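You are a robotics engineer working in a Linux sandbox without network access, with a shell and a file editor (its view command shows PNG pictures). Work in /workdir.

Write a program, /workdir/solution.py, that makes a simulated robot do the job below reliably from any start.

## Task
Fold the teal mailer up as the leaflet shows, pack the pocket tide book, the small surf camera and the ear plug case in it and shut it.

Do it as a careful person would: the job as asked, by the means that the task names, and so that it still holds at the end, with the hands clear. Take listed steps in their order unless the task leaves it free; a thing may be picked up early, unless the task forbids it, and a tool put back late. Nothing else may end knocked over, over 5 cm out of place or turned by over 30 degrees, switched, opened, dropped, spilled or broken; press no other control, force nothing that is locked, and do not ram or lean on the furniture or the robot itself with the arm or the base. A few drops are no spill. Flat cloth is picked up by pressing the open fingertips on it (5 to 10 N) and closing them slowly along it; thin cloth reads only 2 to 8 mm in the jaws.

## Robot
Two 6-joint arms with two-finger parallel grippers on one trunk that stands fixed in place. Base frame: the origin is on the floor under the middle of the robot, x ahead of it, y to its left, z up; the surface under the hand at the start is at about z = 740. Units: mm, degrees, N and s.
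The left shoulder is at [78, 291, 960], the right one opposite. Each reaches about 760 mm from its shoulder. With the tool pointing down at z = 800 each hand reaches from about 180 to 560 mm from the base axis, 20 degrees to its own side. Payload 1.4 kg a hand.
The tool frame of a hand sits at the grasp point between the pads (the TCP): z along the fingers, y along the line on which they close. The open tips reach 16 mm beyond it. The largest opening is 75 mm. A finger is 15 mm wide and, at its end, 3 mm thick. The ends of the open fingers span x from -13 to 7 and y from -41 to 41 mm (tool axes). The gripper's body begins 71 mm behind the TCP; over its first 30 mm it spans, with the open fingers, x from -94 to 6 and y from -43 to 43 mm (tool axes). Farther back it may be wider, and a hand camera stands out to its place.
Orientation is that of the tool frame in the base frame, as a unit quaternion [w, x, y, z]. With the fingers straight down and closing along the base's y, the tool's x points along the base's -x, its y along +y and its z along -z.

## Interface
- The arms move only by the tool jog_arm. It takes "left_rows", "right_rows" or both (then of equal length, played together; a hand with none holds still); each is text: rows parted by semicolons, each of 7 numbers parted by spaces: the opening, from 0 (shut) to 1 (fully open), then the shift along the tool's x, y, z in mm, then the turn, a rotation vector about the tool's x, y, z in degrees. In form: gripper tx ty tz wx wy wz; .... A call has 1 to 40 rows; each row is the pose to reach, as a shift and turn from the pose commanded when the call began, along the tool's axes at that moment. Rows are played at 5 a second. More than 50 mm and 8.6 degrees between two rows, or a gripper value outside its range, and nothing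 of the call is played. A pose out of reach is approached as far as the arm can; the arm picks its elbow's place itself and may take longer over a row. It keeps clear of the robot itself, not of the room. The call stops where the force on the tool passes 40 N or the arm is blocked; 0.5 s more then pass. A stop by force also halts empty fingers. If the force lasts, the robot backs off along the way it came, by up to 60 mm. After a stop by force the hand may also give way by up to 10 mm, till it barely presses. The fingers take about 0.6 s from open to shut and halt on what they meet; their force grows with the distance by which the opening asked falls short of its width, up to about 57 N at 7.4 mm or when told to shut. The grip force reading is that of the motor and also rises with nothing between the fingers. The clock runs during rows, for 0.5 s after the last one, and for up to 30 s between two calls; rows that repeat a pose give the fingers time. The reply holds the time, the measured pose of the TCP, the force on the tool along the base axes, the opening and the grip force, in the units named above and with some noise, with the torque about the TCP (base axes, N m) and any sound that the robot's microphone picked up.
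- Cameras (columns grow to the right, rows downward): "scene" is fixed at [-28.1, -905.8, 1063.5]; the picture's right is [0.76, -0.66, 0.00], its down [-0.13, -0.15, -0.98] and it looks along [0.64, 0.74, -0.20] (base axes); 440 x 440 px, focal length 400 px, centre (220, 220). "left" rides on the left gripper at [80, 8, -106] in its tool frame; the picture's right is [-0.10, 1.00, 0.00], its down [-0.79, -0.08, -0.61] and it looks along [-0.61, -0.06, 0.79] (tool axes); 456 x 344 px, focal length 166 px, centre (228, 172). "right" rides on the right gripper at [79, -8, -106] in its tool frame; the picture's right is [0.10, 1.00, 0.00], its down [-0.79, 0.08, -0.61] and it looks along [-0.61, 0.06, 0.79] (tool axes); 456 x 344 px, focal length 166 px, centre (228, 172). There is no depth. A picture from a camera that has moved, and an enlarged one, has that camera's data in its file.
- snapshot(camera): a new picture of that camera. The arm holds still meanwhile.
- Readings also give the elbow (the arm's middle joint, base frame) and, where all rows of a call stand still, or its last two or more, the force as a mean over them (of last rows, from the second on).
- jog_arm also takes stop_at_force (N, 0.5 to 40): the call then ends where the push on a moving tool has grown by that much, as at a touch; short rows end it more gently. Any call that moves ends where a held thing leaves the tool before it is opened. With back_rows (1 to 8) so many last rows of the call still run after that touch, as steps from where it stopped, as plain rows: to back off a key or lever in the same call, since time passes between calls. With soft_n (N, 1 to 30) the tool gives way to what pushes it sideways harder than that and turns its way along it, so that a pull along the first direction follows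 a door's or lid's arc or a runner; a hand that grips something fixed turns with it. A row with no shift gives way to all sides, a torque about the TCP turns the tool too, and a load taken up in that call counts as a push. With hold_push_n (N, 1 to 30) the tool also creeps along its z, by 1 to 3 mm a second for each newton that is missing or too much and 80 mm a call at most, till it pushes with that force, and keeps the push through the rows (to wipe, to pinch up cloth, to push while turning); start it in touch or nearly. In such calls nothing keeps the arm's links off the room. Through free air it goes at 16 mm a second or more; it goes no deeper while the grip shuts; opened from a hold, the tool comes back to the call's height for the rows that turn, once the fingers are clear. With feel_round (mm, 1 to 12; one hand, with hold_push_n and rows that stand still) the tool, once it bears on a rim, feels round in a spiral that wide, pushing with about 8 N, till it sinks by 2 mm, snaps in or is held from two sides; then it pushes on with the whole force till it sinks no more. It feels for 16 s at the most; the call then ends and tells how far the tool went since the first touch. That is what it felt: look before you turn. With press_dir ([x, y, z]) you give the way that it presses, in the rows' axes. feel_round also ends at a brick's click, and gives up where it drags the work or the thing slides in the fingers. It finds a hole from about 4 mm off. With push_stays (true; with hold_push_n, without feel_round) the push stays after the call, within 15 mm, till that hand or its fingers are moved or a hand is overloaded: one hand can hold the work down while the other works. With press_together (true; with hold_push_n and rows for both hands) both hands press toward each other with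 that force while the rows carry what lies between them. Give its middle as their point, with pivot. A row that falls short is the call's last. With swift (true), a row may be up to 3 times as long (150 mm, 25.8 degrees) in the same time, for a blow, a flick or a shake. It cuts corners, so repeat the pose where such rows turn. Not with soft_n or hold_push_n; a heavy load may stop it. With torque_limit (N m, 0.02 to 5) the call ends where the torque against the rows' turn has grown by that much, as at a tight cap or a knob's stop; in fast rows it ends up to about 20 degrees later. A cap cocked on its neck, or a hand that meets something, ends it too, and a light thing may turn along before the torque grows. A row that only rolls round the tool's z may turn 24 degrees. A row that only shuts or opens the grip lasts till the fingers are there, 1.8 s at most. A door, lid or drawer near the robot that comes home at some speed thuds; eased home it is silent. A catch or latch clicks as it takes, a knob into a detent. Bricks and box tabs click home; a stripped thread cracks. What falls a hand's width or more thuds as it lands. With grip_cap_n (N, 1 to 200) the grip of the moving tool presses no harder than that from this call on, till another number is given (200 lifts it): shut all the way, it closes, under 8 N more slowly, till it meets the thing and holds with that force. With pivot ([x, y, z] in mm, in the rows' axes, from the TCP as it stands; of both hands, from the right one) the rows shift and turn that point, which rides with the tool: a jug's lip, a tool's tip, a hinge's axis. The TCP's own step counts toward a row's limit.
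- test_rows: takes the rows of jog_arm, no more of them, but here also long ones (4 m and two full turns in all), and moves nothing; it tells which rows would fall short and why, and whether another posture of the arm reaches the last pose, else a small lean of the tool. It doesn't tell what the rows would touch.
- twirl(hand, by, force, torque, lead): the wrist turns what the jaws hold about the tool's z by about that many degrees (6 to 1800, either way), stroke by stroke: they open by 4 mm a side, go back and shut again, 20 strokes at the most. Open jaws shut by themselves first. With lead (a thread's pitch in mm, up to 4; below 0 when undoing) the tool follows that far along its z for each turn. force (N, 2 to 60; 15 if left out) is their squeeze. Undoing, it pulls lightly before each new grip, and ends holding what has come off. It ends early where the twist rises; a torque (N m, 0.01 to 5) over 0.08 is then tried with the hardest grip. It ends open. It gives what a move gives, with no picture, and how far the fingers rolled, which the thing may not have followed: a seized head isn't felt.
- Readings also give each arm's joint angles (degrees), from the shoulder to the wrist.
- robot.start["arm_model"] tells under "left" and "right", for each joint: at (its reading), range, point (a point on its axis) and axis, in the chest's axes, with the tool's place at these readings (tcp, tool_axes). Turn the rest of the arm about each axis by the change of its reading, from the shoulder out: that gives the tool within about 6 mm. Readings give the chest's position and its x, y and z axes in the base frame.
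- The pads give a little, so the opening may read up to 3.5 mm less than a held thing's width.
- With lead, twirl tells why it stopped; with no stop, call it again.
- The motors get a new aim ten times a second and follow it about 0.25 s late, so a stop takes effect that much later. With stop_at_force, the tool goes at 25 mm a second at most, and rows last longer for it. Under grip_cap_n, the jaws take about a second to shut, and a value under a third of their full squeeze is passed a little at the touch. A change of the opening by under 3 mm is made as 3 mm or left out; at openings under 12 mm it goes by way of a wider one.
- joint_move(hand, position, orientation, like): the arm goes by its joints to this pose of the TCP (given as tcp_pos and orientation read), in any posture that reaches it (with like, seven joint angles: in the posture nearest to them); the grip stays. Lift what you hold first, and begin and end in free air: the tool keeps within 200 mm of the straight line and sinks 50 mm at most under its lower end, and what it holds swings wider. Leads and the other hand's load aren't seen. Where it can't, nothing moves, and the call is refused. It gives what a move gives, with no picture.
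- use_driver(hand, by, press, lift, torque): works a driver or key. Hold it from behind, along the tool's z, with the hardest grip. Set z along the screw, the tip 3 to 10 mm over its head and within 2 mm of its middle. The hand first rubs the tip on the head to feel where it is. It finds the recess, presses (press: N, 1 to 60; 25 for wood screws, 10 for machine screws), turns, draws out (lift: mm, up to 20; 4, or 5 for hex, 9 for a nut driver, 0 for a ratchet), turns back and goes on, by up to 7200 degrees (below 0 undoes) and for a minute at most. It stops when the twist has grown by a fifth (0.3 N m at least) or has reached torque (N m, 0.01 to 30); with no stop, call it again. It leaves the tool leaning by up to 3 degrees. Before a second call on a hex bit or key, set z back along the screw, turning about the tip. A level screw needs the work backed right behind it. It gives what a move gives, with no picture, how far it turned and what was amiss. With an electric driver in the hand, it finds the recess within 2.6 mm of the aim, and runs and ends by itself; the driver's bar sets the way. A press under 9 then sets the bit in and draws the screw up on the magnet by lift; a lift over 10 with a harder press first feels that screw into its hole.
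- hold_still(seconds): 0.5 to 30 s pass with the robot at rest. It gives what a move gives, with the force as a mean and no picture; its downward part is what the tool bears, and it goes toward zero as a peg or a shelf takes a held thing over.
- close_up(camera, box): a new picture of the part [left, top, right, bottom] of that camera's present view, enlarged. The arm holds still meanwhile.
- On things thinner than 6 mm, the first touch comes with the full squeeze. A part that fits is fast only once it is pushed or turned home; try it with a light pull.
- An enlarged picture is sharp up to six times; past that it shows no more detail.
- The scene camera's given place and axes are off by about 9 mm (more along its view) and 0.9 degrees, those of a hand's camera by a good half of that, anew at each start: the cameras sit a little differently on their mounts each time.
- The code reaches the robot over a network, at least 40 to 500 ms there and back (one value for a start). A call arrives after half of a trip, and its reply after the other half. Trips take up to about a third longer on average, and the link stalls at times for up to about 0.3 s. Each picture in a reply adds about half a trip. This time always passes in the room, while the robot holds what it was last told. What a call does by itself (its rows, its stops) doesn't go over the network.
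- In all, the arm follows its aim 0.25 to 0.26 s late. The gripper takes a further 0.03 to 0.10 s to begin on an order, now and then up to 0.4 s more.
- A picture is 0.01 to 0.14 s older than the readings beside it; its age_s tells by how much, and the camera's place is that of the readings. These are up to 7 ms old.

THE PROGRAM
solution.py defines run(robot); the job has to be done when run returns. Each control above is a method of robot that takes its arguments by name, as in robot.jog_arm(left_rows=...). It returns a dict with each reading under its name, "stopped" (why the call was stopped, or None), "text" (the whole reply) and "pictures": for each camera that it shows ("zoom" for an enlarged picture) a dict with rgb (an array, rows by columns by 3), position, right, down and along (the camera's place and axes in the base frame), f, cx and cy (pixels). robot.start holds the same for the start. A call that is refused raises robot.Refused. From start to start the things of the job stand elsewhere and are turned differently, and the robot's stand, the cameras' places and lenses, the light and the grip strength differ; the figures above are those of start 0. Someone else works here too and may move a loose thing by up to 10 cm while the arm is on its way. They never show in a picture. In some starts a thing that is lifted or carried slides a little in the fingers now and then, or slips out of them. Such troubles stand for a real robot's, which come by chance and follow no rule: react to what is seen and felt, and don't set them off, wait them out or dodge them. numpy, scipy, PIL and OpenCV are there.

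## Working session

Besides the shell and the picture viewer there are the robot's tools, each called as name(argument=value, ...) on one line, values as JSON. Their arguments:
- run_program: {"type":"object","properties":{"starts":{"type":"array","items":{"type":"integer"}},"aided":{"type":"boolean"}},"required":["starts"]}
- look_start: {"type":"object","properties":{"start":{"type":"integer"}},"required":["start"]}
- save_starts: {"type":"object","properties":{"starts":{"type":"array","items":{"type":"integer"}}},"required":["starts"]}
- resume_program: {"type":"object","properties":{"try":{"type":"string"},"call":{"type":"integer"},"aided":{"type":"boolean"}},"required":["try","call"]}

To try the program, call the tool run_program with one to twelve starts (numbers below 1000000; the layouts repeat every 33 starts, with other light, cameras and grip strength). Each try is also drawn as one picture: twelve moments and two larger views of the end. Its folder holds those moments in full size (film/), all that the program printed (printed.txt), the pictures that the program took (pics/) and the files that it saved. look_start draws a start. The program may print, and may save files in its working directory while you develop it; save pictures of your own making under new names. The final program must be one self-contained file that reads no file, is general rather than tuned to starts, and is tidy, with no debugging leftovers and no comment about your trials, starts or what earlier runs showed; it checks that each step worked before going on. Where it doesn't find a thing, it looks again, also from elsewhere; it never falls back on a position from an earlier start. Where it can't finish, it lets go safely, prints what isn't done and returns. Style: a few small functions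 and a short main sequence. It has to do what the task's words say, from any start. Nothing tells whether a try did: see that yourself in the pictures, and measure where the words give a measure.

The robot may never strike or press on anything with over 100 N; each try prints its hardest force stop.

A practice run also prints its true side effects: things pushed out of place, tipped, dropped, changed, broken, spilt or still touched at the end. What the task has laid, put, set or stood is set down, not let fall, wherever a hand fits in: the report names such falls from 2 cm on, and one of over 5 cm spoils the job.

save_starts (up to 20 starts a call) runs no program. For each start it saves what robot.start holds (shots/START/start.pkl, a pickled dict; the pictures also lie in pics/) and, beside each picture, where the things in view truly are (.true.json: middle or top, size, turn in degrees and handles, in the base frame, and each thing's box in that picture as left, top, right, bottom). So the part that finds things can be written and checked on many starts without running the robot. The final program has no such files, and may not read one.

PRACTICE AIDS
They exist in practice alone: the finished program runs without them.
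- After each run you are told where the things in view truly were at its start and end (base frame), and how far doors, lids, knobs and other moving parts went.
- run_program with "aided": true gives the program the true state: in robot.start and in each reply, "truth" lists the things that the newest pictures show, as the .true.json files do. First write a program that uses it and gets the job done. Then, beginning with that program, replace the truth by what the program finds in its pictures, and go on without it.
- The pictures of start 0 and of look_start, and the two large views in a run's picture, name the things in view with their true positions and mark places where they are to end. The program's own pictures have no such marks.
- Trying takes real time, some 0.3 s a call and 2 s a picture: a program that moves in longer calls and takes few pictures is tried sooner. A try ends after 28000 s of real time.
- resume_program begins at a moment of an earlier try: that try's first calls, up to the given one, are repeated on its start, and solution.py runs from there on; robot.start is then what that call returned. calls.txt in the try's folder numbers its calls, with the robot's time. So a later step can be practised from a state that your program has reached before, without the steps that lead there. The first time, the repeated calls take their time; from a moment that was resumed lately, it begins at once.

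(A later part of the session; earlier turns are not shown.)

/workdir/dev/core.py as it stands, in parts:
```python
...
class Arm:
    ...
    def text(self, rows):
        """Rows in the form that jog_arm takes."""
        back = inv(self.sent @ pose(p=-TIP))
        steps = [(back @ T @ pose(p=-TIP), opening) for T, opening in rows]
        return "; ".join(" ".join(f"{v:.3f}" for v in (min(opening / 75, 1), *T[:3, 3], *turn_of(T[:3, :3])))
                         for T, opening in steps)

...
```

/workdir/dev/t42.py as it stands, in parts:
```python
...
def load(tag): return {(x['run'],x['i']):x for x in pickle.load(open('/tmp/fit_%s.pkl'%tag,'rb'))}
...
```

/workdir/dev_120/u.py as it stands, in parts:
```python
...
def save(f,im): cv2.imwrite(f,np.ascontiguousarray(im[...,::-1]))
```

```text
truly, parts that move: teal mailer right front ear turns from 90 (shut) to 0 (open) degrees: -0 at the start, -11.2 to 157.3 on the way, 89.5 at the end; teal mailer right wall top turns from 90 (shut) to 0 (open) degrees: 0 at the start, 0 to 98.7 on the way, 89.5 at the end; teal mailer right inner wall turns from 90 (shut) to 0 (open) degrees: 0 at the start, -0.1 to 111.7 on the way, 89.8 at the end; teal mailer right outer wall turns from 90 (shut) to 0 (open) degrees: -0 at the start, -0 to 90.4 on the way, 89.6 at the end; teal mailer front wall turns from 90 (shut) to 0 (open) degrees: 0 at the start, 0 to 141.8 on the way, 89.3 at the end; teal mailer right back ear turns from 90 (shut) to 0 (open) degrees: 0 at the start, -32.8 to 154.4 on the way, 89.5 at the end; teal mailer back wall turns from 90 (shut) to 0 (open) degrees: -0 at the start, -0.1 to 148.2 on the way, 91.1 at the end; teal mailer right lid wing turns from 90 (shut) to 0 (open) degrees: 0 at the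 start, 0 to 162.1 on the way, 95.4 at the end
Trouble: the book was not between the jaws
Step not achieved at attempt 1: setting the book aside
The mailer is folded, packed and shut.

start 311: the program ran to its end; ended at 1798 s after 906 calls; force stops 0; side effects: none; picture: runs/133_start311/film.png
truly, at the start (base frame, mm): teal mailer middle [392.0, 20.0, 741.0], turned -118.0 degrees; pocket tide book middle [580.0, 266.0, 748.0], turned -95.0 degrees; teal mailer inside top [395.0, 19.0, 743.0], turned -118.0 degrees; small surf camera middle [382.0, -237.0, 752.0], turned 124.0 degrees; ear plug case middle [463.0, 360.0, 749.0], turned -7.0 degrees; teal mailer right front ear middle [266.0, -39.0, 741.0], turned to -0.0 degrees (shut 90.0, open 0.0); teal mailer right outer wall middle [335.0, -88.0, 741.0], turned to -0.0 degrees (shut 90.0, open 0.0); teal mailer right wall top middle [319.0, -119.0, 741.0], turned to 0.0 degrees (shut 90.0, open 0.0); teal mailer right inner wall middle [303.0, -149.0, 741.0], turned to 0.0 degrees (shut 90.0, open 0.0); teal mailer front wall middle [316.0, 60.0, 741.0], turned to 0.0 degrees (shut 90.0, open 0.0); teal mailer right back ear middle [415.0, -117.0, 741.0], turned to 0.0 degrees (shut 90.0, open 0.0); teal mailer back wall middle [468.0, -20.0, 741.0], turned to -0.0 degrees (shut 90.0, open 0.0); teal mailer right lid wing middle [494.0, -149.0, 741.0], turned to 0.0 degrees (shut 90.0, open 0.0); teal mailer left front ear middle [369.0, 158.0, 741.0], turned to -0.0 degrees (shut 90.0, open 0.0); teal mailer left outer wall middle [449.0, 129.0, 741.0], turned to -0.0 degrees (shut 90.0, open 0.0); teal mailer lid middle [542.0, -59.0, 741.0], turned to -0.0 degrees (shut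 90.0, open 0.0)
truly, at the end (base frame, mm): teal mailer middle [442.0, 110.0, 741.0], turned -92.0 degrees; pocket tide book middle [447.0, 68.0, 751.0], turned 178.0 degrees; teal mailer inside top [446.0, 109.0, 743.0], turned -92.0 degrees; ear plug case middle [467.0, 136.0, 752.0], turned -59.0 degrees; teal mailer left wall top middle [445.0, 197.0, 805.0], turned to 89.2 degrees (shut 90.0, open 0.0); teal mailer left outer wall middle [445.0, 201.0, 773.0], turned to 89.6 degrees (shut 90.0, open 0.0); teal mailer left inner wall middle [445.0, 193.0, 774.0], turned to 90.1 degrees (shut 90.0, open 0.0); teal mailer left lid wing middle [446.0, 188.0, 779.0], turned to 93.3 degrees (shut 90.0, open 0.0); teal mailer front wall middle [387.0, 112.0, 773.0], turned to 89.2 degrees (shut 90.0, open 0.0); teal mailer tuck flap middle [390.0, 112.0, 772.0], turned to 88.2 degrees (shut 90.0, open 0.0); teal mailer lid middle [442.0, 110.0, 802.0], turned to 91.3 degrees (shut 90.0, open 0.0); teal mailer back wall middle [495.0, 107.0, 773.0], turned to 91.2 degrees (shut 90.0, open 0.0); teal mailer right wall top middle [438.0, 22.0, 805.0], turned to 86.0 degrees (shut 90.0, open 0.0); teal mailer right lid wing middle [440.0, 31.0, 779.0], turned to 91.1 degrees (shut 90.0, open 0.0)
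truly, parts that move: teal mailer right front ear turns from 90 (shut) to 0 (open) degrees: -0 at the start, -9.3 to 151.4 on the way, 89.5 at the end; teal mailer right outer wall turns from 90 (shut) to 0 (open) degrees: -0 at the start, -0 to 90.4 on the way, 89.6 at the end; teal mailer right wall top turns from 90 (shut) to 0 (open) degrees: 0 at the start, 0 to 96.7 on the way, 86 at the end; teal mailer right inner wall turns from 90 (shut) to 0 (open) degrees: 0 at the start, 0 to 111.6 on the way, 93.4 at the end; teal mailer front wall turns from 90 (shut) to 0 (open) degrees: 0 at the start, 0 to 139.8 on the way, 89.2 at the end; teal mailer right back ear turns from 90 (shut) to 0 (open) degrees: 0 at the start, -37.5 to 151.1 on the way, 89.5 at the end; teal mailer back wall turns from 90 (shut) to 0 (open) degrees: -0 at the start, -0.1 to 149.3 on the way, 91.2 at the end; teal mailer right lid wing turns from 90 (shut) to 0 (open) degrees: 0 at the start, 0 to 154 on the way, 91.1 at the end
Trouble: the camera was not between the jaws
Step not achieved at attempt 1: packing the camera
The mailer is folded, packed and shut.
```

```bash
cd /workdir; ls runs/133_start300 runs/133_start300/film; tail -5 runs/133_start300/calls.txt | cut -c1-200; grep -n "close_up\|snapshot" runs/133_start300/calls.txt | tail -16 | cut -c1-140
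```

```text
runs/133_start300:
calls.txt
film
film.png
pics
printed.txt
solution.py

runs/133_start300/film:
00_0s.png
01_46s.png
02_82s.png
03_145s.png
04_225s.png
05_322s.png
06_506s.png
07_659s.png
08_817s.png
09_1009s.png
10_1186s.png
11_1415s.png
837 1410.7 s jog_arm
838 1410.8 s close_up
839 1412.2 s jog_arm
840 1413.5 s joint_move
841 1414.6 s hold_still
650:650 1085.9 s close_up
656:656 1094.5 s close_up
663:663 1103.7 s close_up
682:682 1133.9 s close_up
687:687 1139.8 s close_up
693:693 1148.3 s close_up
720:720 1200.2 s close_up
725:725 1205.9 s close_up
754:754 1257.1 s close_up
759:759 1262.9 s close_up
790:790 1317.9 s close_up
795:795 1323.6 s close_up
824:824 1393.3 s close_up
828:828 1398.2 s close_up
834:834 1405.4 s close_up
838:838 1410.8 s close_up
```

View /workdir/runs/133_start303/film.png

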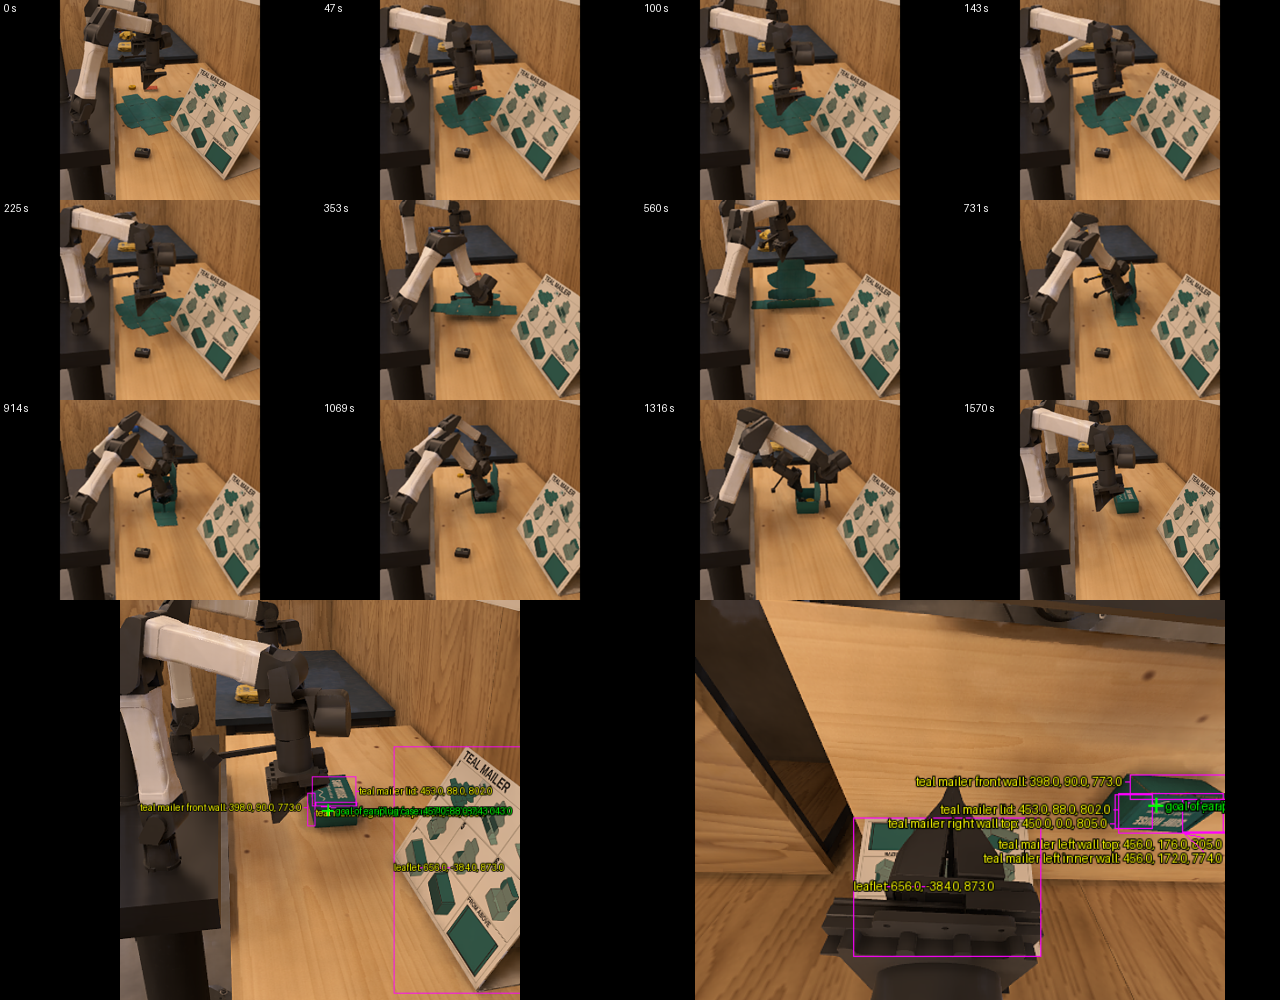

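```bash
cd /workdir; cat runs/133_start300/pics/693_zoom.json; cat > dev/inside.py <<'E'
import sys,glob,os,json,re,numpy as np
from PIL import Image, ImageDraw
ims=[]
for d in sorted(glob.glob('/workdir/runs/%s_start*'%sys.argv[1])):
    fs=sorted(glob.glob(d+'/pics/*_zoom.json'),key=lambda f:int(os.path.basename(f).split('_')[0]))
    pick=None
    for f in fs:
        j=json.load(open(f)); c=j.get('camera',j) if isinstance(j.get('camera',j),dict) else j
        p,a=np.array(c['position']),np.array(c['along'])
        if 930<p[2]<1040 and 300<p[0]<460 and abs(p[1]-100)<130 and a[2]<-0.55: pick=f
    im=Image.open(pick[:-4]+'png').convert('RGB'); im=im.resize((420,im.height*420//im.width)); ImageDraw.Draw(im).text((3,3),d.split('/')[-1]+' '+os.path.basename(pick),fill='yellow'); ims.append(im)
h=max(i.height for i in ims); W=Image.new('RGB',(420*3,h*((len(ims)+2)//3)))
for k,i in enumerate(ims): W.paste(i,(420*(k%3),h*(k//3)))
W.save('/workdir/v/inside.png')
E
python3 dev/inside.py 133
```

```text
cat: runs/133_start300/pics/693_zoom.json: No such file or directory
```

View /workdir/v/inside.png

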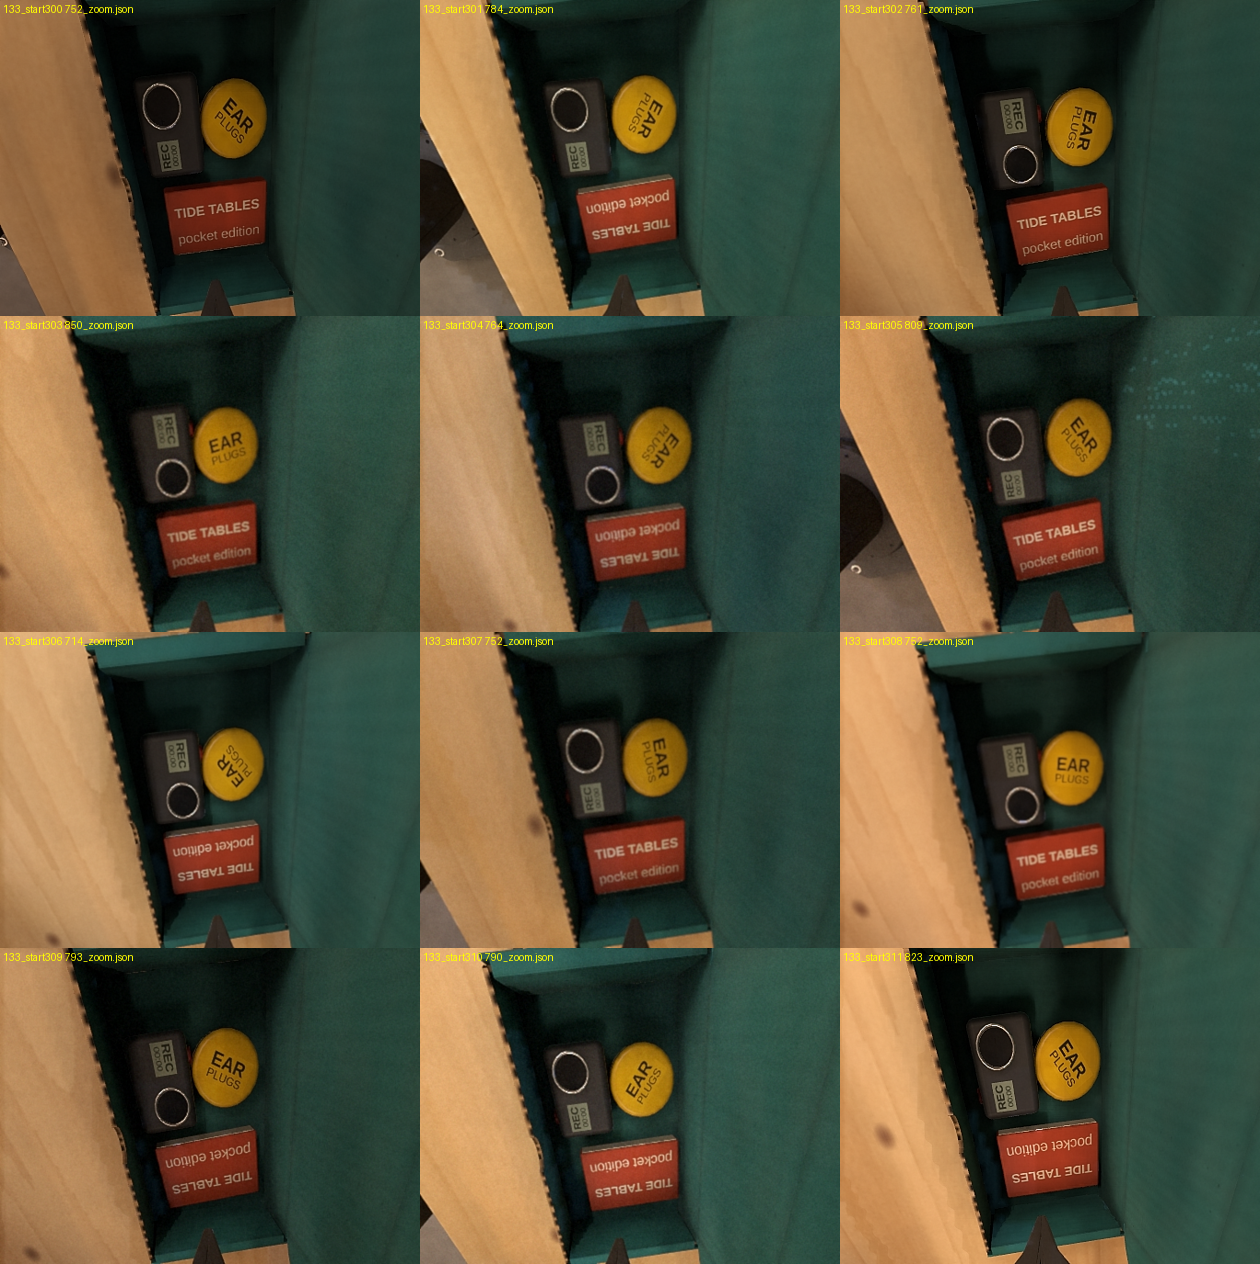

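run_program(starts=[312,313,314,315,316,317,318,319,320,321,322])

```text
start 312: the program ran to its end; ended at 1543 s after 856 calls; force stops 0; side effects: none; picture: runs/134_start312/film.png
truly, at the start (base frame, mm): teal mailer middle [397.0, -41.0, 741.0], turned -68.0 degrees; pocket tide book middle [405.0, 311.0, 748.0], turned -29.0 degrees; teal mailer inside top [400.0, -39.0, 743.0], turned -68.0 degrees; small surf camera middle [312.0, -288.0, 752.0], turned -96.0 degrees; ear plug case middle [463.0, 197.0, 749.0], turned 22.0 degrees; teal mailer front wall middle [317.0, -72.0, 741.0], turned to 0.0 degrees (shut 90.0, open 0.0); teal mailer right front ear middle [360.0, -175.0, 741.0], turned to -0.0 degrees (shut 90.0, open 0.0); teal mailer right outer wall middle [442.0, -154.0, 741.0], turned to -0.0 degrees (shut 90.0, open 0.0); teal mailer left front ear middle [277.0, 32.0, 741.0], turned to -0.0 degrees (shut 90.0, open 0.0); teal mailer right wall top middle [455.0, -187.0, 741.0], turned to 0.0 degrees (shut 90.0, open 0.0); teal mailer right inner wall middle [467.0, -219.0, 741.0], turned to 0.0 degrees (shut 90.0, open 0.0); teal mailer back wall middle [476.0, -9.0, 741.0], turned to -0.0 degrees (shut 90.0, open 0.0); teal mailer left outer wall middle [351.0, 73.0, 741.0], turned to -0.0 degrees (shut 90.0, open 0.0); teal mailer right back ear middle [516.0, -113.0, 741.0], turned to 0.0 degrees (shut 90.0, open 0.0); teal mailer left wall top middle [338.0, 106.0, 741.0], turned to 0.0 degrees (shut 90.0, open 0.0); teal mailer left back ear middle [434.0, 94.0, 741.0], turned to 0.0 degrees (shut 90.0, open 0.0)
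truly, at the end (base frame, mm): teal mailer middle [462.0, 105.0, 741.0], turned -92.0 degrees; teal mailer inside top [466.0, 105.0, 743.0], turned -92.0 degrees; small surf camera middle [442.0, 129.0, 755.0], turned -92.0 degrees; teal mailer left wall top middle [464.0, 193.0, 805.0], turned to 88.2 degrees (shut 90.0, open 0.0); teal mailer left front ear middle [434.0, 194.0, 772.0], turned to 89.5 degrees (shut 90.0, open 0.0); teal mailer left outer wall middle [464.0, 196.0, 773.0], turned to 89.6 degrees (shut 90.0, open 0.0); teal mailer left inner wall middle [464.0, 189.0, 774.0], turned to 91.2 degrees (shut 90.0, open 0.0); teal mailer left lid wing middle [465.0, 182.0, 779.0], turned to 97.1 degrees (shut 90.0, open 0.0); teal mailer left back ear middle [494.0, 192.0, 771.0], turned to 89.5 degrees (shut 90.0, open 0.0); teal mailer front wall middle [407.0, 107.0, 773.0], turned to 89.3 degrees (shut 90.0, open 0.0); teal mailer tuck flap middle [410.0, 107.0, 772.0], turned to 88.2 degrees (shut 90.0, open 0.0); teal mailer lid middle [462.0, 105.0, 802.0], turned to 91.4 degrees (shut 90.0, open 0.0); teal mailer back wall middle [515.0, 104.0, 773.0], turned to 91.1 degrees (shut 90.0, open 0.0); teal mailer right wall top middle [459.0, 17.0, 805.0], turned to 89.4 degrees (shut 90.0, open 0.0); teal mailer right front ear middle [428.0, 18.0, 772.0], turned to 89.5 degrees (shut 90.0, open 0.0); teal mailer right lid wing middle [460.0, 26.0, 779.0], turned to 91.9 degrees (shut 90.0, open 0.0)
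truly, parts that move: teal mailer front wall turns from 90 (shut) to 0 (open) degrees: 0 at the start, 0 to 141.6 on the way, 89.3 at the end; teal mailer right front ear turns from 90 (shut) to 0 (open) degrees: -0 at the start, -10.6 to 150 on the way, 89.5 at the end; teal mailer right outer wall turns from 90 (shut) to 0 (open) degrees: -0 at the start, -0 to 90.4 on the way, 89.6 at the end; teal mailer left front ear turns from 90 (shut) to 0 (open) degrees: -0 at the start, -10.6 to 157.8 on the way, 89.5 at the end; teal mailer right wall top turns from 90 (shut) to 0 (open) degrees: 0 at the start, 0 to 98.6 on the way, 89.4 at the end; teal mailer right inner wall turns from 90 (shut) to 0 (open) degrees: 0 at the start, -0.1 to 111.2 on the way, 90 at the end; teal mailer back wall turns from 90 (shut) to 0 (open) degrees: -0 at the start, -0.1 to 151.1 on the way, 91.1 at the end; teal mailer left outer wall turns from 90 (shut) to 0 (open) degrees: -0 at the start, -0 to 90.4 on the way, 89.6 at the end
Step not achieved at attempt 1: raising the front wall
Step not achieved at attempt 2: raising the front wall
The mailer is folded, packed and shut.

start 313: the program ran to its end; ended at 1408 s after 846 calls; force stops 0; side effects: none; picture: runs/134_start313/film.png
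truly, at the start (base frame, mm): teal mailer middle [479.0, 114.0, 741.0], turned -151.0 degrees; pocket tide book middle [622.0, 322.0, 748.0], turned 131.0 degrees; teal mailer inside top [481.0, 111.0, 743.0], turned -151.0 degrees; small surf camera middle [451.0, -395.0, 752.0], turned -149.0 degrees; ear plug case middle [510.0, 353.0, 749.0], turned -17.0 degrees; teal mailer right inner wall middle [311.0, 22.0, 741.0], turned to -0.0 degrees (shut 90.0, open 0.0); teal mailer right wall top middle [341.0, 39.0, 741.0], turned to -0.0 degrees (shut 90.0, open 0.0); teal mailer right back ear middle [422.0, -13.0, 741.0], turned to 0.0 degrees (shut 90.0, open 0.0); teal mailer right outer wall middle [372.0, 55.0, 741.0], turned to -0.0 degrees (shut 90.0, open 0.0); teal mailer right lid wing middle [470.0, -84.0, 741.0], turned to 0.0 degrees (shut 90.0, open 0.0); teal mailer right front ear middle [341.0, 135.0, 741.0], turned to -0.0 degrees (shut 90.0, open 0.0); teal mailer back wall middle [520.0, 39.0, 741.0], turned to -0.0 degrees (shut 90.0, open 0.0); teal mailer lid middle [560.0, -35.0, 741.0], turned to -0.0 degrees (shut 90.0, open 0.0); teal mailer tuck flap middle [599.0, -105.0, 741.0], turned to -0.0 degrees (shut 90.0, open 0.0); teal mailer front wall middle [438.0, 189.0, 741.0], turned to 0.0 degrees (shut 90.0, open 0.0); teal mailer left back ear middle [617.0, 94.0, 741.0], turned to 0.0 degrees (shut 90.0, open 0.0)
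truly, at the end (base frame, mm): teal mailer middle [448.0, 92.0, 741.0], turned -96.0 degrees; teal mailer inside top [452.0, 92.0, 743.0], turned -96.0 degrees; small surf camera middle [430.0, 118.0, 755.0], turned -96.0 degrees; teal mailer left wall top middle [456.0, 179.0, 805.0], turned to 90.3 degrees (shut 90.0, open 0.0); teal mailer left front ear middle [426.0, 182.0, 772.0], turned to 89.5 degrees (shut 90.0, open 0.0); teal mailer left outer wall middle [456.0, 183.0, 773.0], turned to 89.6 degrees (shut 90.0, open 0.0); teal mailer left lid wing middle [456.0, 171.0, 779.0], turned to 91.1 degrees (shut 90.0, open 0.0); teal mailer left inner wall middle [456.0, 176.0, 774.0], turned to 89.1 degrees (shut 90.0, open 0.0); teal mailer left back ear middle [485.0, 176.0, 771.0], turned to 89.5 degrees (shut 90.0, open 0.0); teal mailer front wall middle [393.0, 97.0, 773.0], turned to 89.2 degrees (shut 90.0, open 0.0); teal mailer tuck flap middle [396.0, 97.0, 772.0], turned to 88.2 degrees (shut 90.0, open 0.0); teal mailer lid middle [448.0, 92.0, 802.0], turned to 91.4 degrees (shut 90.0, open 0.0); teal mailer back wall middle [501.0, 87.0, 773.0], turned to 91.1 degrees (shut 90.0, open 0.0); teal mailer right wall top middle [439.0, 5.0, 805.0], turned to 85.5 degrees (shut 90.0, open 0.0); teal mailer right front ear middle [409.0, 8.0, 772.0], turned to 89.5 degrees (shut 90.0, open 0.0); teal mailer right lid wing middle [441.0, 12.0, 779.0], turned to 88.9 degrees (shut 90.0, open 0.0)
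truly, parts that move: teal mailer right inner wall turns from 90 (shut) to 0 (open) degrees: -0 at the start, -0.1 to 110.4 on the way, 93.9 at the end; teal mailer right wall top turns from 90 (shut) to 0 (open) degrees: -0 at the start, -0 to 98.8 on the way, 85.5 at the end; teal mailer right back ear turns from 90 (shut) to 0 (open) degrees: 0 at the start, -31.5 to 150.8 on the way, 89.5 at the end; teal mailer right outer wall turns from 90 (shut) to 0 (open) degrees: -0 at the start, -0 to 90.4 on the way, 89.6 at the end; teal mailer right lid wing turns from 90 (shut) to 0 (open) degrees: 0 at the start, 0 to 147.1 on the way, 88.9 at the end; teal mailer right front ear turns from 90 (shut) to 0 (open) degrees: -0 at the start, -9.4 to 154.4 on the way, 89.5 at the end; teal mailer back wall turns from 90 (shut) to 0 (open) degrees: -0 at the start, -0.1 to 147.9 on the way, 91.1 at the end; teal mailer lid turns from 90 (shut) to 0 (open) degrees: -0 at the start, -5 to 91.4 on the way, 91.4 at the end
The mailer is folded, packed and shut.

start 314: the program ran to its end; ended at 1439 s after 799 calls; force stops 0; side effects: none; picture: runs/134_start314/film.png
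truly, at the start (base frame, mm): teal mailer middle [481.0, 127.0, 741.0], turned 56.0 degrees; pocket tide book middle [412.0, 414.0, 748.0], turned 90.0 degrees; teal mailer inside top [477.0, 130.0, 743.0], turned 56.0 degrees; small surf camera middle [314.0, -170.0, 752.0], turned -21.0 degrees; ear plug case middle [472.0, 564.0, 749.0], turned 165.0 degrees; teal mailer tuck flap middle [273.0, 266.0, 741.0], turned to -0.0 degrees (shut 90.0, open 0.0); teal mailer left inner wall middle [374.0, -32.0, 741.0], turned to 0.0 degrees (shut 90.0, open 0.0); teal mailer lid middle [340.0, 222.0, 741.0], turned to -0.0 degrees (shut 90.0, open 0.0); teal mailer left wall top middle [393.0, -3.0, 741.0], turned to 0.0 degrees (shut 90.0, open 0.0); teal mailer left back ear middle [349.0, 82.0, 741.0], turned to 0.0 degrees (shut 90.0, open 0.0); teal mailer right lid wing middle [396.0, 307.0, 741.0], turned to 0.0 degrees (shut 90.0, open 0.0); teal mailer left outer wall middle [413.0, 26.0, 741.0], turned to -0.0 degrees (shut 90.0, open 0.0); teal mailer left lid wing middle [282.0, 136.0, 741.0], turned to 0.0 degrees (shut 90.0, open 0.0); teal mailer back wall middle [409.0, 175.0, 741.0], turned to -0.0 degrees (shut 90.0, open 0.0); teal mailer right back ear middle [472.0, 267.0, 741.0], turned to 0.0 degrees (shut 90.0, open 0.0); teal mailer left front ear middle [489.0, -12.0, 741.0], turned to -0.0 degrees (shut 90.0, open 0.0)
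truly, at the end (base frame, mm): teal mailer middle [451.0, 110.0, 741.0], turned -89.0 degrees; teal mailer inside top [455.0, 110.0, 743.0], turned -89.0 degrees; small surf camera middle [430.0, 136.0, 755.0], turned -88.0 degrees; teal mailer left wall top middle [450.0, 198.0, 805.0], turned to 90.0 degrees (shut 90.0, open 0.0); teal mailer left front ear middle [420.0, 197.0, 772.0], turned to 89.5 degrees (shut 90.0, open 0.0); teal mailer left outer wall middle [450.0, 201.0, 773.0], turned to 89.6 degrees (shut 90.0, open 0.0); teal mailer left inner wall middle [450.0, 194.0, 774.0], turned to 89.4 degrees (shut 90.0, open 0.0); teal mailer left back ear middle [480.0, 198.0, 771.0], turned to 89.5 degrees (shut 90.0, open 0.0); teal mailer front wall middle [397.0, 109.0, 773.0], turned to 89.2 degrees (shut 90.0, open 0.0); teal mailer tuck flap middle [400.0, 109.0, 772.0], turned to 88.2 degrees (shut 90.0, open 0.0); teal mailer lid middle [452.0, 110.0, 802.0], turned to 91.4 degrees (shut 90.0, open 0.0); teal mailer back wall middle [505.0, 111.0, 773.0], turned to 91.2 degrees (shut 90.0, open 0.0); leaflet middle [697.0, -345.0, 873.0], turned -87.0 degrees; teal mailer right wall top middle [453.0, 22.0, 805.0], turned to 89.0 degrees (shut 90.0, open 0.0); teal mailer right lid wing middle [454.0, 33.0, 779.0], turned to 95.3 degrees (shut 90.0, open 0.0); teal mailer right front ear middle [422.0, 22.0, 772.0], turned to 89.5 degrees (shut 90.0, open 0.0)
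truly, parts that move: teal mailer tuck flap turns from 90 (shut) to 0 (open) degrees: -0 at the start, -0.5 to 126.6 on the way, 88.2 at the end; teal mailer left inner wall turns from 90 (shut) to 0 (open) degrees: 0 at the start, -0.1 to 106.9 on the way, 89.4 at the end; teal mailer lid turns from 90 (shut) to 0 (open) degrees: -0 at the start, -7.7 to 91.4 on the way, 91.4 at the end; teal mailer left wall top turns from 90 (shut) to 0 (open) degrees: 0 at the start, -0.1 to 99.4 on the way, 90 at the end; teal mailer left back ear turns from 90 (shut) to 0 (open) degrees: 0 at the start, -42.8 to 154 on the way, 89.5 at the end; teal mailer right lid wing turns from 90 (shut) to 0 (open) degrees: 0 at the start, -0.7 to 161.7 on the way, 95.3 at the end; teal mailer left outer wall turns from 90 (shut) to 0 (open) degrees: -0 at the start, -0 to 90.4 on the way, 89.6 at the end; teal mailer left lid wing turns from 90 (shut) to 0 (open) degrees: 0 at the start, 0 to 163.2 on the way, 95.6 at the end
The mailer is folded, packed and shut.

start 315: the program ran to its end; ended at 1797 s after 933 calls; force stops 0; side effects: none; picture: runs/134_start315/film.png
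truly, at the start (base frame, mm): teal mailer middle [433.0, 79.0, 741.0], turned 175.0 degrees; pocket tide book middle [633.0, 312.0, 748.0], turned 135.0 degrees; teal mailer inside top [432.0, 75.0, 743.0], turned 175.0 degrees; small surf camera middle [420.0, -291.0, 752.0], turned 172.0 degrees; ear plug case middle [297.0, 305.0, 749.0], turned -176.0 degrees; teal mailer right lid wing middle [316.0, -82.0, 741.0], turned to 0.0 degrees (shut 90.0, open 0.0); teal mailer right back ear middle [315.0, 4.0, 741.0], turned to 0.0 degrees (shut 90.0, open 0.0); teal mailer right front ear middle [329.0, 172.0, 741.0], turned to -0.0 degrees (shut 90.0, open 0.0); teal mailer lid middle [418.0, -90.0, 741.0], turned to -0.0 degrees (shut 90.0, open 0.0); teal mailer tuck flap middle [412.0, -170.0, 741.0], turned to -0.0 degrees (shut 90.0, open 0.0); teal mailer back wall middle [426.0, -7.0, 741.0], turned to -0.0 degrees (shut 90.0, open 0.0); teal mailer front wall middle [440.0, 164.0, 741.0], turned to 0.0 degrees (shut 90.0, open 0.0); teal mailer right outer wall middle [311.0, 89.0, 741.0], turned to -0.0 degrees (shut 90.0, open 0.0); teal mailer right wall top middle [276.0, 92.0, 741.0], turned to -0.0 degrees (shut 90.0, open 0.0); teal mailer right inner wall middle [242.0, 95.0, 741.0], turned to -0.0 degrees (shut 90.0, open 0.0); teal mailer left lid wing middle [521.0, -99.0, 741.0], turned to 0.0 degrees (shut 90.0, open 0.0)
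truly, at the end (base frame, mm): teal mailer middle [444.0, 96.0, 741.0], turned -95.0 degrees; teal mailer inside top [448.0, 96.0, 743.0], turned -95.0 degrees; small surf camera middle [426.0, 121.0, 755.0], turned -94.0 degrees; teal mailer left wall top middle [451.0, 184.0, 804.0], turned to 90.5 degrees (shut 90.0, open 0.0); teal mailer left front ear middle [421.0, 186.0, 772.0], turned to 89.5 degrees (shut 90.0, open 0.0); teal mailer left outer wall middle [451.0, 187.0, 773.0], turned to 89.6 degrees (shut 90.0, open 0.0); teal mailer left inner wall middle [451.0, 180.0, 773.0], turned to 88.9 degrees (shut 90.0, open 0.0); teal mailer left back ear middle [481.0, 181.0, 771.0], turned to 89.5 degrees (shut 90.0, open 0.0); teal mailer front wall middle [390.0, 101.0, 773.0], turned to 89.2 degrees (shut 90.0, open 0.0); teal mailer tuck flap middle [393.0, 100.0, 772.0], turned to 88.2 degrees (shut 90.0, open 0.0); teal mailer lid middle [444.0, 96.0, 802.0], turned to 91.4 degrees (shut 90.0, open 0.0); teal mailer back wall middle [497.0, 92.0, 773.0], turned to 91.2 degrees (shut 90.0, open 0.0); teal mailer right wall top middle [437.0, 9.0, 805.0], turned to 89.8 degrees (shut 90.0, open 0.0); teal mailer right front ear middle [407.0, 11.0, 772.0], turned to 89.5 degrees (shut 90.0, open 0.0); teal mailer right lid wing middle [439.0, 18.0, 779.0], turned to 92.4 degrees (shut 90.0, open 0.0)
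truly, parts that move: teal mailer right lid wing turns from 90 (shut) to 0 (open) degrees: 0 at the start, -0.1 to 156.4 on the way, 92.4 at the end; teal mailer right back ear turns from 90 (shut) to 0 (open) degrees: 0 at the start, -63.4 to 156 on the way, 89.5 at the end; teal mailer right front ear turns from 90 (shut) to 0 (open) degrees: -0 at the start, -11.7 to 158.4 on the way, 89.5 at the end; teal mailer lid turns from 90 (shut) to 0 (open) degrees: -0 at the start, -14.3 to 91.4 on the way, 91.4 at the end; teal mailer tuck flap turns from 90 (shut) to 0 (open) degrees: -0 at the start, -0.5 to 135.3 on the way, 88.2 at the end; teal mailer back wall turns from 90 (shut) to 0 (open) degrees: -0 at the start, -0.1 to 156.5 on the way, 91.2 at the end; teal mailer front wall turns from 90 (shut) to 0 (open) degrees: 0 at the start, 0 to 142.1 on the way, 89.2 at the end; teal mailer right outer wall turns from 90 (shut) to 0 (open) degrees: -0 at the start, -0 to 90.5 on the way, 89.6 at the end
Step not achieved at attempt 1: folding the left ears
The mailer is folded, packed and shut.

start 316: the program ran to its end; ended at 1438 s after 824 calls; force stops 0; side effects: none; picture: runs/134_start316/film.png
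truly, at the start (base frame, mm): teal mailer middle [509.0, -10.0, 741.0], turned 52.0 degrees; pocket tide book middle [493.0, 333.0, 748.0], turned 130.0 degrees; teal mailer inside top [506.0, -7.0, 743.0], turned 52.0 degrees; small surf camera middle [524.0, -267.0, 752.0], turned -146.0 degrees; ear plug case middle [368.0, 343.0, 749.0], turned -94.0 degrees; teal mailer left back ear middle [374.0, -45.0, 741.0], turned to 0.0 degrees (shut 90.0, open 0.0); teal mailer left inner wall middle [390.0, -160.0, 741.0], turned to 0.0 degrees (shut 90.0, open 0.0); teal mailer left wall top middle [411.0, -133.0, 741.0], turned to 0.0 degrees (shut 90.0, open 0.0); teal mailer left outer wall middle [433.0, -106.0, 741.0], turned to -0.0 degrees (shut 90.0, open 0.0); teal mailer left lid wing middle [312.0, 15.0, 741.0], turned to 0.0 degrees (shut 90.0, open 0.0); teal mailer tuck flap middle [313.0, 145.0, 741.0], turned to -0.0 degrees (shut 90.0, open 0.0); teal mailer back wall middle [442.0, 44.0, 741.0], turned to -0.0 degrees (shut 90.0, open 0.0); teal mailer left front ear middle [506.0, -149.0, 741.0], turned to -0.0 degrees (shut 90.0, open 0.0); teal mailer lid middle [376.0, 96.0, 741.0], turned to -0.0 degrees (shut 90.0, open 0.0); teal mailer right lid wing middle [440.0, 176.0, 741.0], turned to 0.0 degrees (shut 90.0, open 0.0); teal mailer front wall middle [576.0, -62.0, 741.0], turned to 0.0 degrees (shut 90.0, open 0.0)
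truly, at the end (base frame, mm): teal mailer middle [440.0, 108.0, 741.0], turned -91.0 degrees; teal mailer inside top [444.0, 108.0, 743.0], turned -91.0 degrees; small surf camera middle [420.0, 136.0, 755.0], turned -91.0 degrees; teal mailer left wall top middle [441.0, 196.0, 805.0], turned to 89.1 degrees (shut 90.0, open 0.0); teal mailer left front ear middle [410.0, 196.0, 772.0], turned to 89.5 degrees (shut 90.0, open 0.0); teal mailer left outer wall middle [441.0, 199.0, 773.0], turned to 89.6 degrees (shut 90.0, open 0.0); teal mailer left inner wall middle [441.0, 192.0, 774.0], turned to 90.2 degrees (shut 90.0, open 0.0); teal mailer left back ear middle [471.0, 196.0, 771.0], turned to 89.5 degrees (shut 90.0, open 0.0); teal mailer front wall middle [385.0, 109.0, 773.0], turned to 89.3 degrees (shut 90.0, open 0.0); teal mailer tuck flap middle [388.0, 109.0, 772.0], turned to 88.2 degrees (shut 90.0, open 0.0); teal mailer lid middle [440.0, 108.0, 802.0], turned to 91.4 degrees (shut 90.0, open 0.0); teal mailer back wall middle [493.0, 108.0, 773.0], turned to 91.1 degrees (shut 90.0, open 0.0); teal mailer right wall top middle [438.0, 21.0, 805.0], turned to 89.3 degrees (shut 90.0, open 0.0); teal mailer right lid wing middle [440.0, 31.0, 779.0], turned to 95.5 degrees (shut 90.0, open 0.0); teal mailer right front ear middle [408.0, 21.0, 772.0], turned to 89.5 degrees (shut 90.0, open 0.0)
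truly, parts that move: teal mailer left back ear turns from 90 (shut) to 0 (open) degrees: 0 at the start, -37.5 to 151.9 on the way, 89.5 at the end; teal mailer left inner wall turns from 90 (shut) to 0 (open) degrees: 0 at the start, 0 to 107.2 on the way, 90.2 at the end; teal mailer left wall top turns from 90 (shut) to 0 (open) degrees: 0 at the start, 0 to 98.7 on the way, 89.1 at the end; teal mailer left outer wall turns from 90 (shut) to 0 (open) degrees: -0 at the start, -0 to 90.4 on the way, 89.6 at the end; teal mailer left lid wing turns from 90 (shut) to 0 (open) degrees: 0 at the start, -0.1 to 156.3 on the way, 91.7 at the end; teal mailer tuck flap turns from 90 (shut) to 0 (open) degrees: -0 at the start, -0.9 to 130.3 on the way, 88.2 at the end; teal mailer back wall turns from 90 (shut) to 0 (open) degrees: -0 at the start, -0.1 to 149.3 on the way, 91.1 at the end; teal mailer left front ear turns from 90 (shut) to 0 (open) degrees: -0 at the start, -8.1 to 157.9 on the way, 89.5 at the end
The mailer is folded, packed and shut.

start 317: the program ran to its end; ended at 1567 s after 902 calls; force stops 0; side effects: none; picture: runs/134_start317/film.png
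truly, at the start (base frame, mm): teal mailer middle [437.0, 218.0, 741.0], turned -124.0 degrees; pocket tide book middle [381.0, 473.0, 748.0], turned 22.0 degrees; teal mailer inside top [440.0, 215.0, 743.0], turned -124.0 degrees; small surf camera middle [308.0, -65.0, 752.0], turned 105.0 degrees; ear plug case middle [293.0, 377.0, 749.0], turned -38.0 degrees; teal mailer right inner wall middle [329.0, 59.0, 741.0], turned to 0.0 degrees (shut 90.0, open 0.0); teal mailer right wall top middle [348.0, 88.0, 741.0], turned to 0.0 degrees (shut 90.0, open 0.0); teal mailer front wall middle [366.0, 266.0, 741.0], turned to 0.0 degrees (shut 90.0, open 0.0); teal mailer left front ear middle [430.0, 357.0, 741.0], turned to -0.0 degrees (shut 90.0, open 0.0); teal mailer right outer wall middle [368.0, 116.0, 741.0], turned to -0.0 degrees (shut 90.0, open 0.0); teal mailer right front ear middle [305.0, 173.0, 741.0], turned to -0.0 degrees (shut 90.0, open 0.0); teal mailer right back ear middle [444.0, 78.0, 741.0], turned to 0.0 degrees (shut 90.0, open 0.0); teal mailer left outer wall middle [506.0, 319.0, 741.0], turned to -0.0 degrees (shut 90.0, open 0.0); teal mailer left wall top middle [525.0, 348.0, 741.0], turned to 0.0 degrees (shut 90.0, open 0.0); teal mailer right lid wing middle [519.0, 37.0, 741.0], turned to 0.0 degrees (shut 90.0, open 0.0); teal mailer left inner wall middle [545.0, 376.0, 741.0], turned to 0.0 degrees (shut 90.0, open 0.0)
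truly, at the end (base frame, mm): teal mailer middle [453.0, 106.0, 741.0], turned -90.0 degrees; teal mailer inside top [457.0, 106.0, 743.0], turned -90.0 degrees; small surf camera middle [433.0, 132.0, 755.0], turned 89.0 degrees; teal mailer left wall top middle [453.0, 194.0, 804.0], turned to 90.5 degrees (shut 90.0, open 0.0); teal mailer left front ear middle [423.0, 194.0, 772.0], turned to 89.5 degrees (shut 90.0, open 0.0); teal mailer left outer wall middle [453.0, 197.0, 773.0], turned to 89.6 degrees (shut 90.0, open 0.0); teal mailer left inner wall middle [453.0, 190.0, 773.0], turned to 88.8 degrees (shut 90.0, open 0.0); teal mailer left lid wing middle [454.0, 182.0, 779.0], turned to 99.6 degrees (shut 90.0, open 0.0); teal mailer left back ear middle [483.0, 193.0, 771.0], turned to 89.5 degrees (shut 90.0, open 0.0); teal mailer front wall middle [398.0, 106.0, 773.0], turned to 89.2 degrees (shut 90.0, open 0.0); teal mailer tuck flap middle [401.0, 106.0, 772.0], turned to 88.2 degrees (shut 90.0, open 0.0); teal mailer lid middle [453.0, 106.0, 802.0], turned to 91.3 degrees (shut 90.0, open 0.0); teal mailer back wall middle [506.0, 106.0, 773.0], turned to 91.2 degrees (shut 90.0, open 0.0); leaflet middle [726.0, -326.0, 873.0], turned -99.0 degrees; teal mailer right wall top middle [452.0, 18.0, 805.0], turned to 89.5 degrees (shut 90.0, open 0.0)
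truly, parts that move: teal mailer right inner wall turns from 90 (shut) to 0 (open) degrees: 0 at the start, -0.1 to 112 on the way, 89.8 at the end; teal mailer right wall top turns from 90 (shut) to 0 (open) degrees: 0 at the start, 0 to 98.8 on the way, 89.5 at the end; teal mailer front wall turns from 90 (shut) to 0 (open) degrees: 0 at the start, 0 to 141.9 on the way, 89.2 at the end; teal mailer left front ear turns from 90 (shut) to 0 (open) degrees: -0 at the start, -11.3 to 152.9 on the way, 89.5 at the end; teal mailer right outer wall turns from 90 (shut) to 0 (open) degrees: -0 at the start, -0.1 to 90.4 on the way, 89.6 at the end; teal mailer right front ear turns from 90 (shut) to 0 (open) degrees: -0 at the start, -11.3 to 149.9 on the way, 89.5 at the end; teal mailer right back ear turns from 90 (shut) to 0 (open) degrees: 0 at the start, -38 to 152.9 on the way, 89.5 at the end; teal mailer left outer wall turns from 90 (shut) to 0 (open) degrees: -0 at the start, -0 to 90.4 on the way, 89.6 at the end
Trouble: the book was not between the jaws
Step not achieved at attempt 1: setting the book aside
The mailer is folded, packed and shut.

start 318: the program ran to its end; ended at 349 s after 371 calls; force stops 0; side effects: none; picture: runs/134_start318/film.png
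truly, at the start (base frame, mm): teal mailer middle [506.0, 23.0, 741.0], turned 28.0 degrees; pocket tide book middle [522.0, 325.0, 748.0], turned 86.0 degrees; teal mailer inside top [504.0, 26.0, 743.0], turned 28.0 degrees; small surf camera middle [462.0, -305.0, 752.0], turned -48.0 degrees; ear plug case middle [272.0, 409.0, 749.0], turned -27.0 degrees; teal mailer left lid wing middle [336.0, 125.0, 741.0], turned to 0.0 degrees (shut 90.0, open 0.0); teal mailer tuck flap middle [390.0, 244.0, 741.0], turned to -0.0 degrees (shut 90.0, open 0.0); teal mailer lid middle [427.0, 173.0, 741.0], turned to -0.0 degrees (shut 90.0, open 0.0); teal mailer left back ear middle [369.0, 45.0, 741.0], turned to 0.0 degrees (shut 90.0, open 0.0); teal mailer back wall middle [466.0, 99.0, 741.0], turned to -0.0 degrees (shut 90.0, open 0.0); leaflet middle [680.0, -366.0, 873.0], turned -81.0 degrees; teal mailer left outer wall middle [398.0, -34.0, 741.0], turned to -0.0 degrees (shut 90.0, open 0.0); teal mailer left wall top middle [367.0, -51.0, 741.0], turned to 0.0 degrees (shut 90.0, open 0.0); teal mailer left inner wall middle [337.0, -67.0, 741.0], turned to 0.0 degrees (shut 90.0, open 0.0); teal mailer right lid wing middle [518.0, 221.0, 741.0], turned to 0.0 degrees (shut 90.0, open 0.0); teal mailer right back ear middle [565.0, 149.0, 741.0], turned to 0.0 degrees (shut 90.0, open 0.0)
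truly, at the end (base frame, mm): teal mailer middle [506.0, 23.0, 741.0], turned 28.0 degrees; pocket tide book middle [522.0, 325.0, 748.0], turned 86.0 degrees; teal mailer inside top [504.0, 26.0, 743.0], turned 28.0 degrees; small surf camera middle [462.0, -305.0, 752.0], turned -48.0 degrees; ear plug case middle [272.0, 409.0, 749.0], turned -27.0 degrees; teal mailer tuck flap middle [390.0, 244.0, 741.0], turned to -0.0 degrees (shut 90.0, open 0.0); teal mailer lid middle [427.0, 173.0, 741.0], turned to -0.0 degrees (shut 90.0, open 0.0); teal mailer left lid wing middle [336.0, 125.0, 741.0], turned to 0.0 degrees (shut 90.0, open 0.0); teal mailer right lid wing middle [518.0, 221.0, 741.0], turned to 0.0 degrees (shut 90.0, open 0.0); teal mailer left inner wall middle [337.0, -67.0, 741.0], turned to 0.0 degrees (shut 90.0, open 0.0); teal mailer left front ear middle [447.0, -103.0, 741.0], turned to -0.0 degrees (shut 90.0, open 0.0); teal mailer left wall top middle [367.0, -51.0, 741.0], turned to 0.0 degrees (shut 90.0, open 0.0); teal mailer back wall middle [466.0, 99.0, 741.0], turned to -0.0 degrees (shut 90.0, open 0.0); teal mailer left back ear middle [369.0, 45.0, 741.0], turned to 0.0 degrees (shut 90.0, open 0.0); leaflet middle [680.0, -366.0, 873.0], turned -81.0 degrees; teal mailer left outer wall middle [398.0, -34.0, 741.0], turned to -0.0 degrees (shut 90.0, open 0.0)
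truly, parts that move: teal mailer left lid wing turns from 90 (shut) to 0 (open) degrees: 0 at the start, 0 to 0 on the way, 0 at the end; teal mailer tuck flap turns from 90 (shut) to 0 (open) degrees: -0 at the start, -0 to -0 on the way, -0 at the end; teal mailer lid turns from 90 (shut) to 0 (open) degrees: -0 at the start, -0 to -0 on the way, -0 at the end; teal mailer left back ear turns from 90 (shut) to 0 (open) degrees: 0 at the start, 0 to 0 on the way, 0 at the end; teal mailer back wall turns from 90 (shut) to 0 (open) degrees: -0 at the start, -0 to -0 on the way, -0 at the end; teal mailer left outer wall turns from 90 (shut) to 0 (open) degrees: -0 at the start, -0 to -0 on the way, -0 at the end; teal mailer left wall top turns from 90 (shut) to 0 (open) degrees: 0 at the start, 0 to 0 on the way, 0 at the end; teal mailer left inner wall turns from 90 (shut) to 0 (open) degrees: 0 at the start, 0 to 0 on the way, 0 at the end
Trouble: the left camera does not show its fingers
Step not achieved at attempt 1: finding the mailer
Trouble: the left camera does not show its fingers
Step not achieved at attempt 2: finding the mailer
Trouble: the left camera does not show its fingers
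Step not achieved at attempt 3: finding the mailer
Trouble: the left camera does not show its fingers
Step not achieved at attempt 4: finding the mailer
Trouble: the left camera does not show its fingers
Step not achieved at attempt 5: finding the mailer
Not done: finding the mailer; setting the book aside; setting the case aside; setting the camera aside; placing the blank; loosening the front wall; raising the back wall; raising the front wall; turning the mailer; folding the left ears; folding the right ears; raising the left outer wall; raising the right outer wall; locking the right inner wall; locking the left inner wall; packing the book; packing the case; packing the camera; folding the tuck flap; folding the lid's right wing; folding the lid's left wing; shutting the lid

start 319: the program ran to its end; ended at 1612 s after 904 calls; force stops 0; side effects: none; picture: runs/134_start319/film.png
truly, at the start (base frame, mm): teal mailer middle [420.0, 56.0, 741.0], turned -75.0 degrees; pocket tide book middle [670.0, 356.0, 748.0], turned 61.0 degrees; teal mailer inside top [424.0, 57.0, 743.0], turned -75.0 degrees; small surf camera middle [629.0, -203.0, 752.0], turned -35.0 degrees; ear plug case middle [448.0, 497.0, 749.0], turned 91.0 degrees; teal mailer left inner wall middle [371.0, 241.0, 741.0], turned to 0.0 degrees (shut 90.0, open 0.0); teal mailer left wall top middle [380.0, 208.0, 741.0], turned to 0.0 degrees (shut 90.0, open 0.0); teal mailer left front ear middle [310.0, 142.0, 741.0], turned to -0.0 degrees (shut 90.0, open 0.0); teal mailer left outer wall middle [389.0, 175.0, 741.0], turned to -0.0 degrees (shut 90.0, open 0.0); teal mailer right front ear middle [367.0, -73.0, 741.0], turned to -0.0 degrees (shut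 90.0, open 0.0); teal mailer left back ear middle [473.0, 185.0, 741.0], turned to 0.0 degrees (shut 90.0, open 0.0); teal mailer front wall middle [338.0, 34.0, 741.0], turned to -0.0 degrees (shut 90.0, open 0.0); teal mailer right outer wall middle [451.0, -62.0, 741.0], turned to -0.0 degrees (shut 90.0, open 0.0); teal mailer right wall top middle [460.0, -96.0, 741.0], turned to 0.0 degrees (shut 90.0, open 0.0); teal mailer right inner wall middle [469.0, -129.0, 741.0], turned to 0.0 degrees (shut 90.0, open 0.0); teal mailer left lid wing middle [558.0, 199.0, 741.0], turned to 0.0 degrees (shut 90.0, open 0.0)
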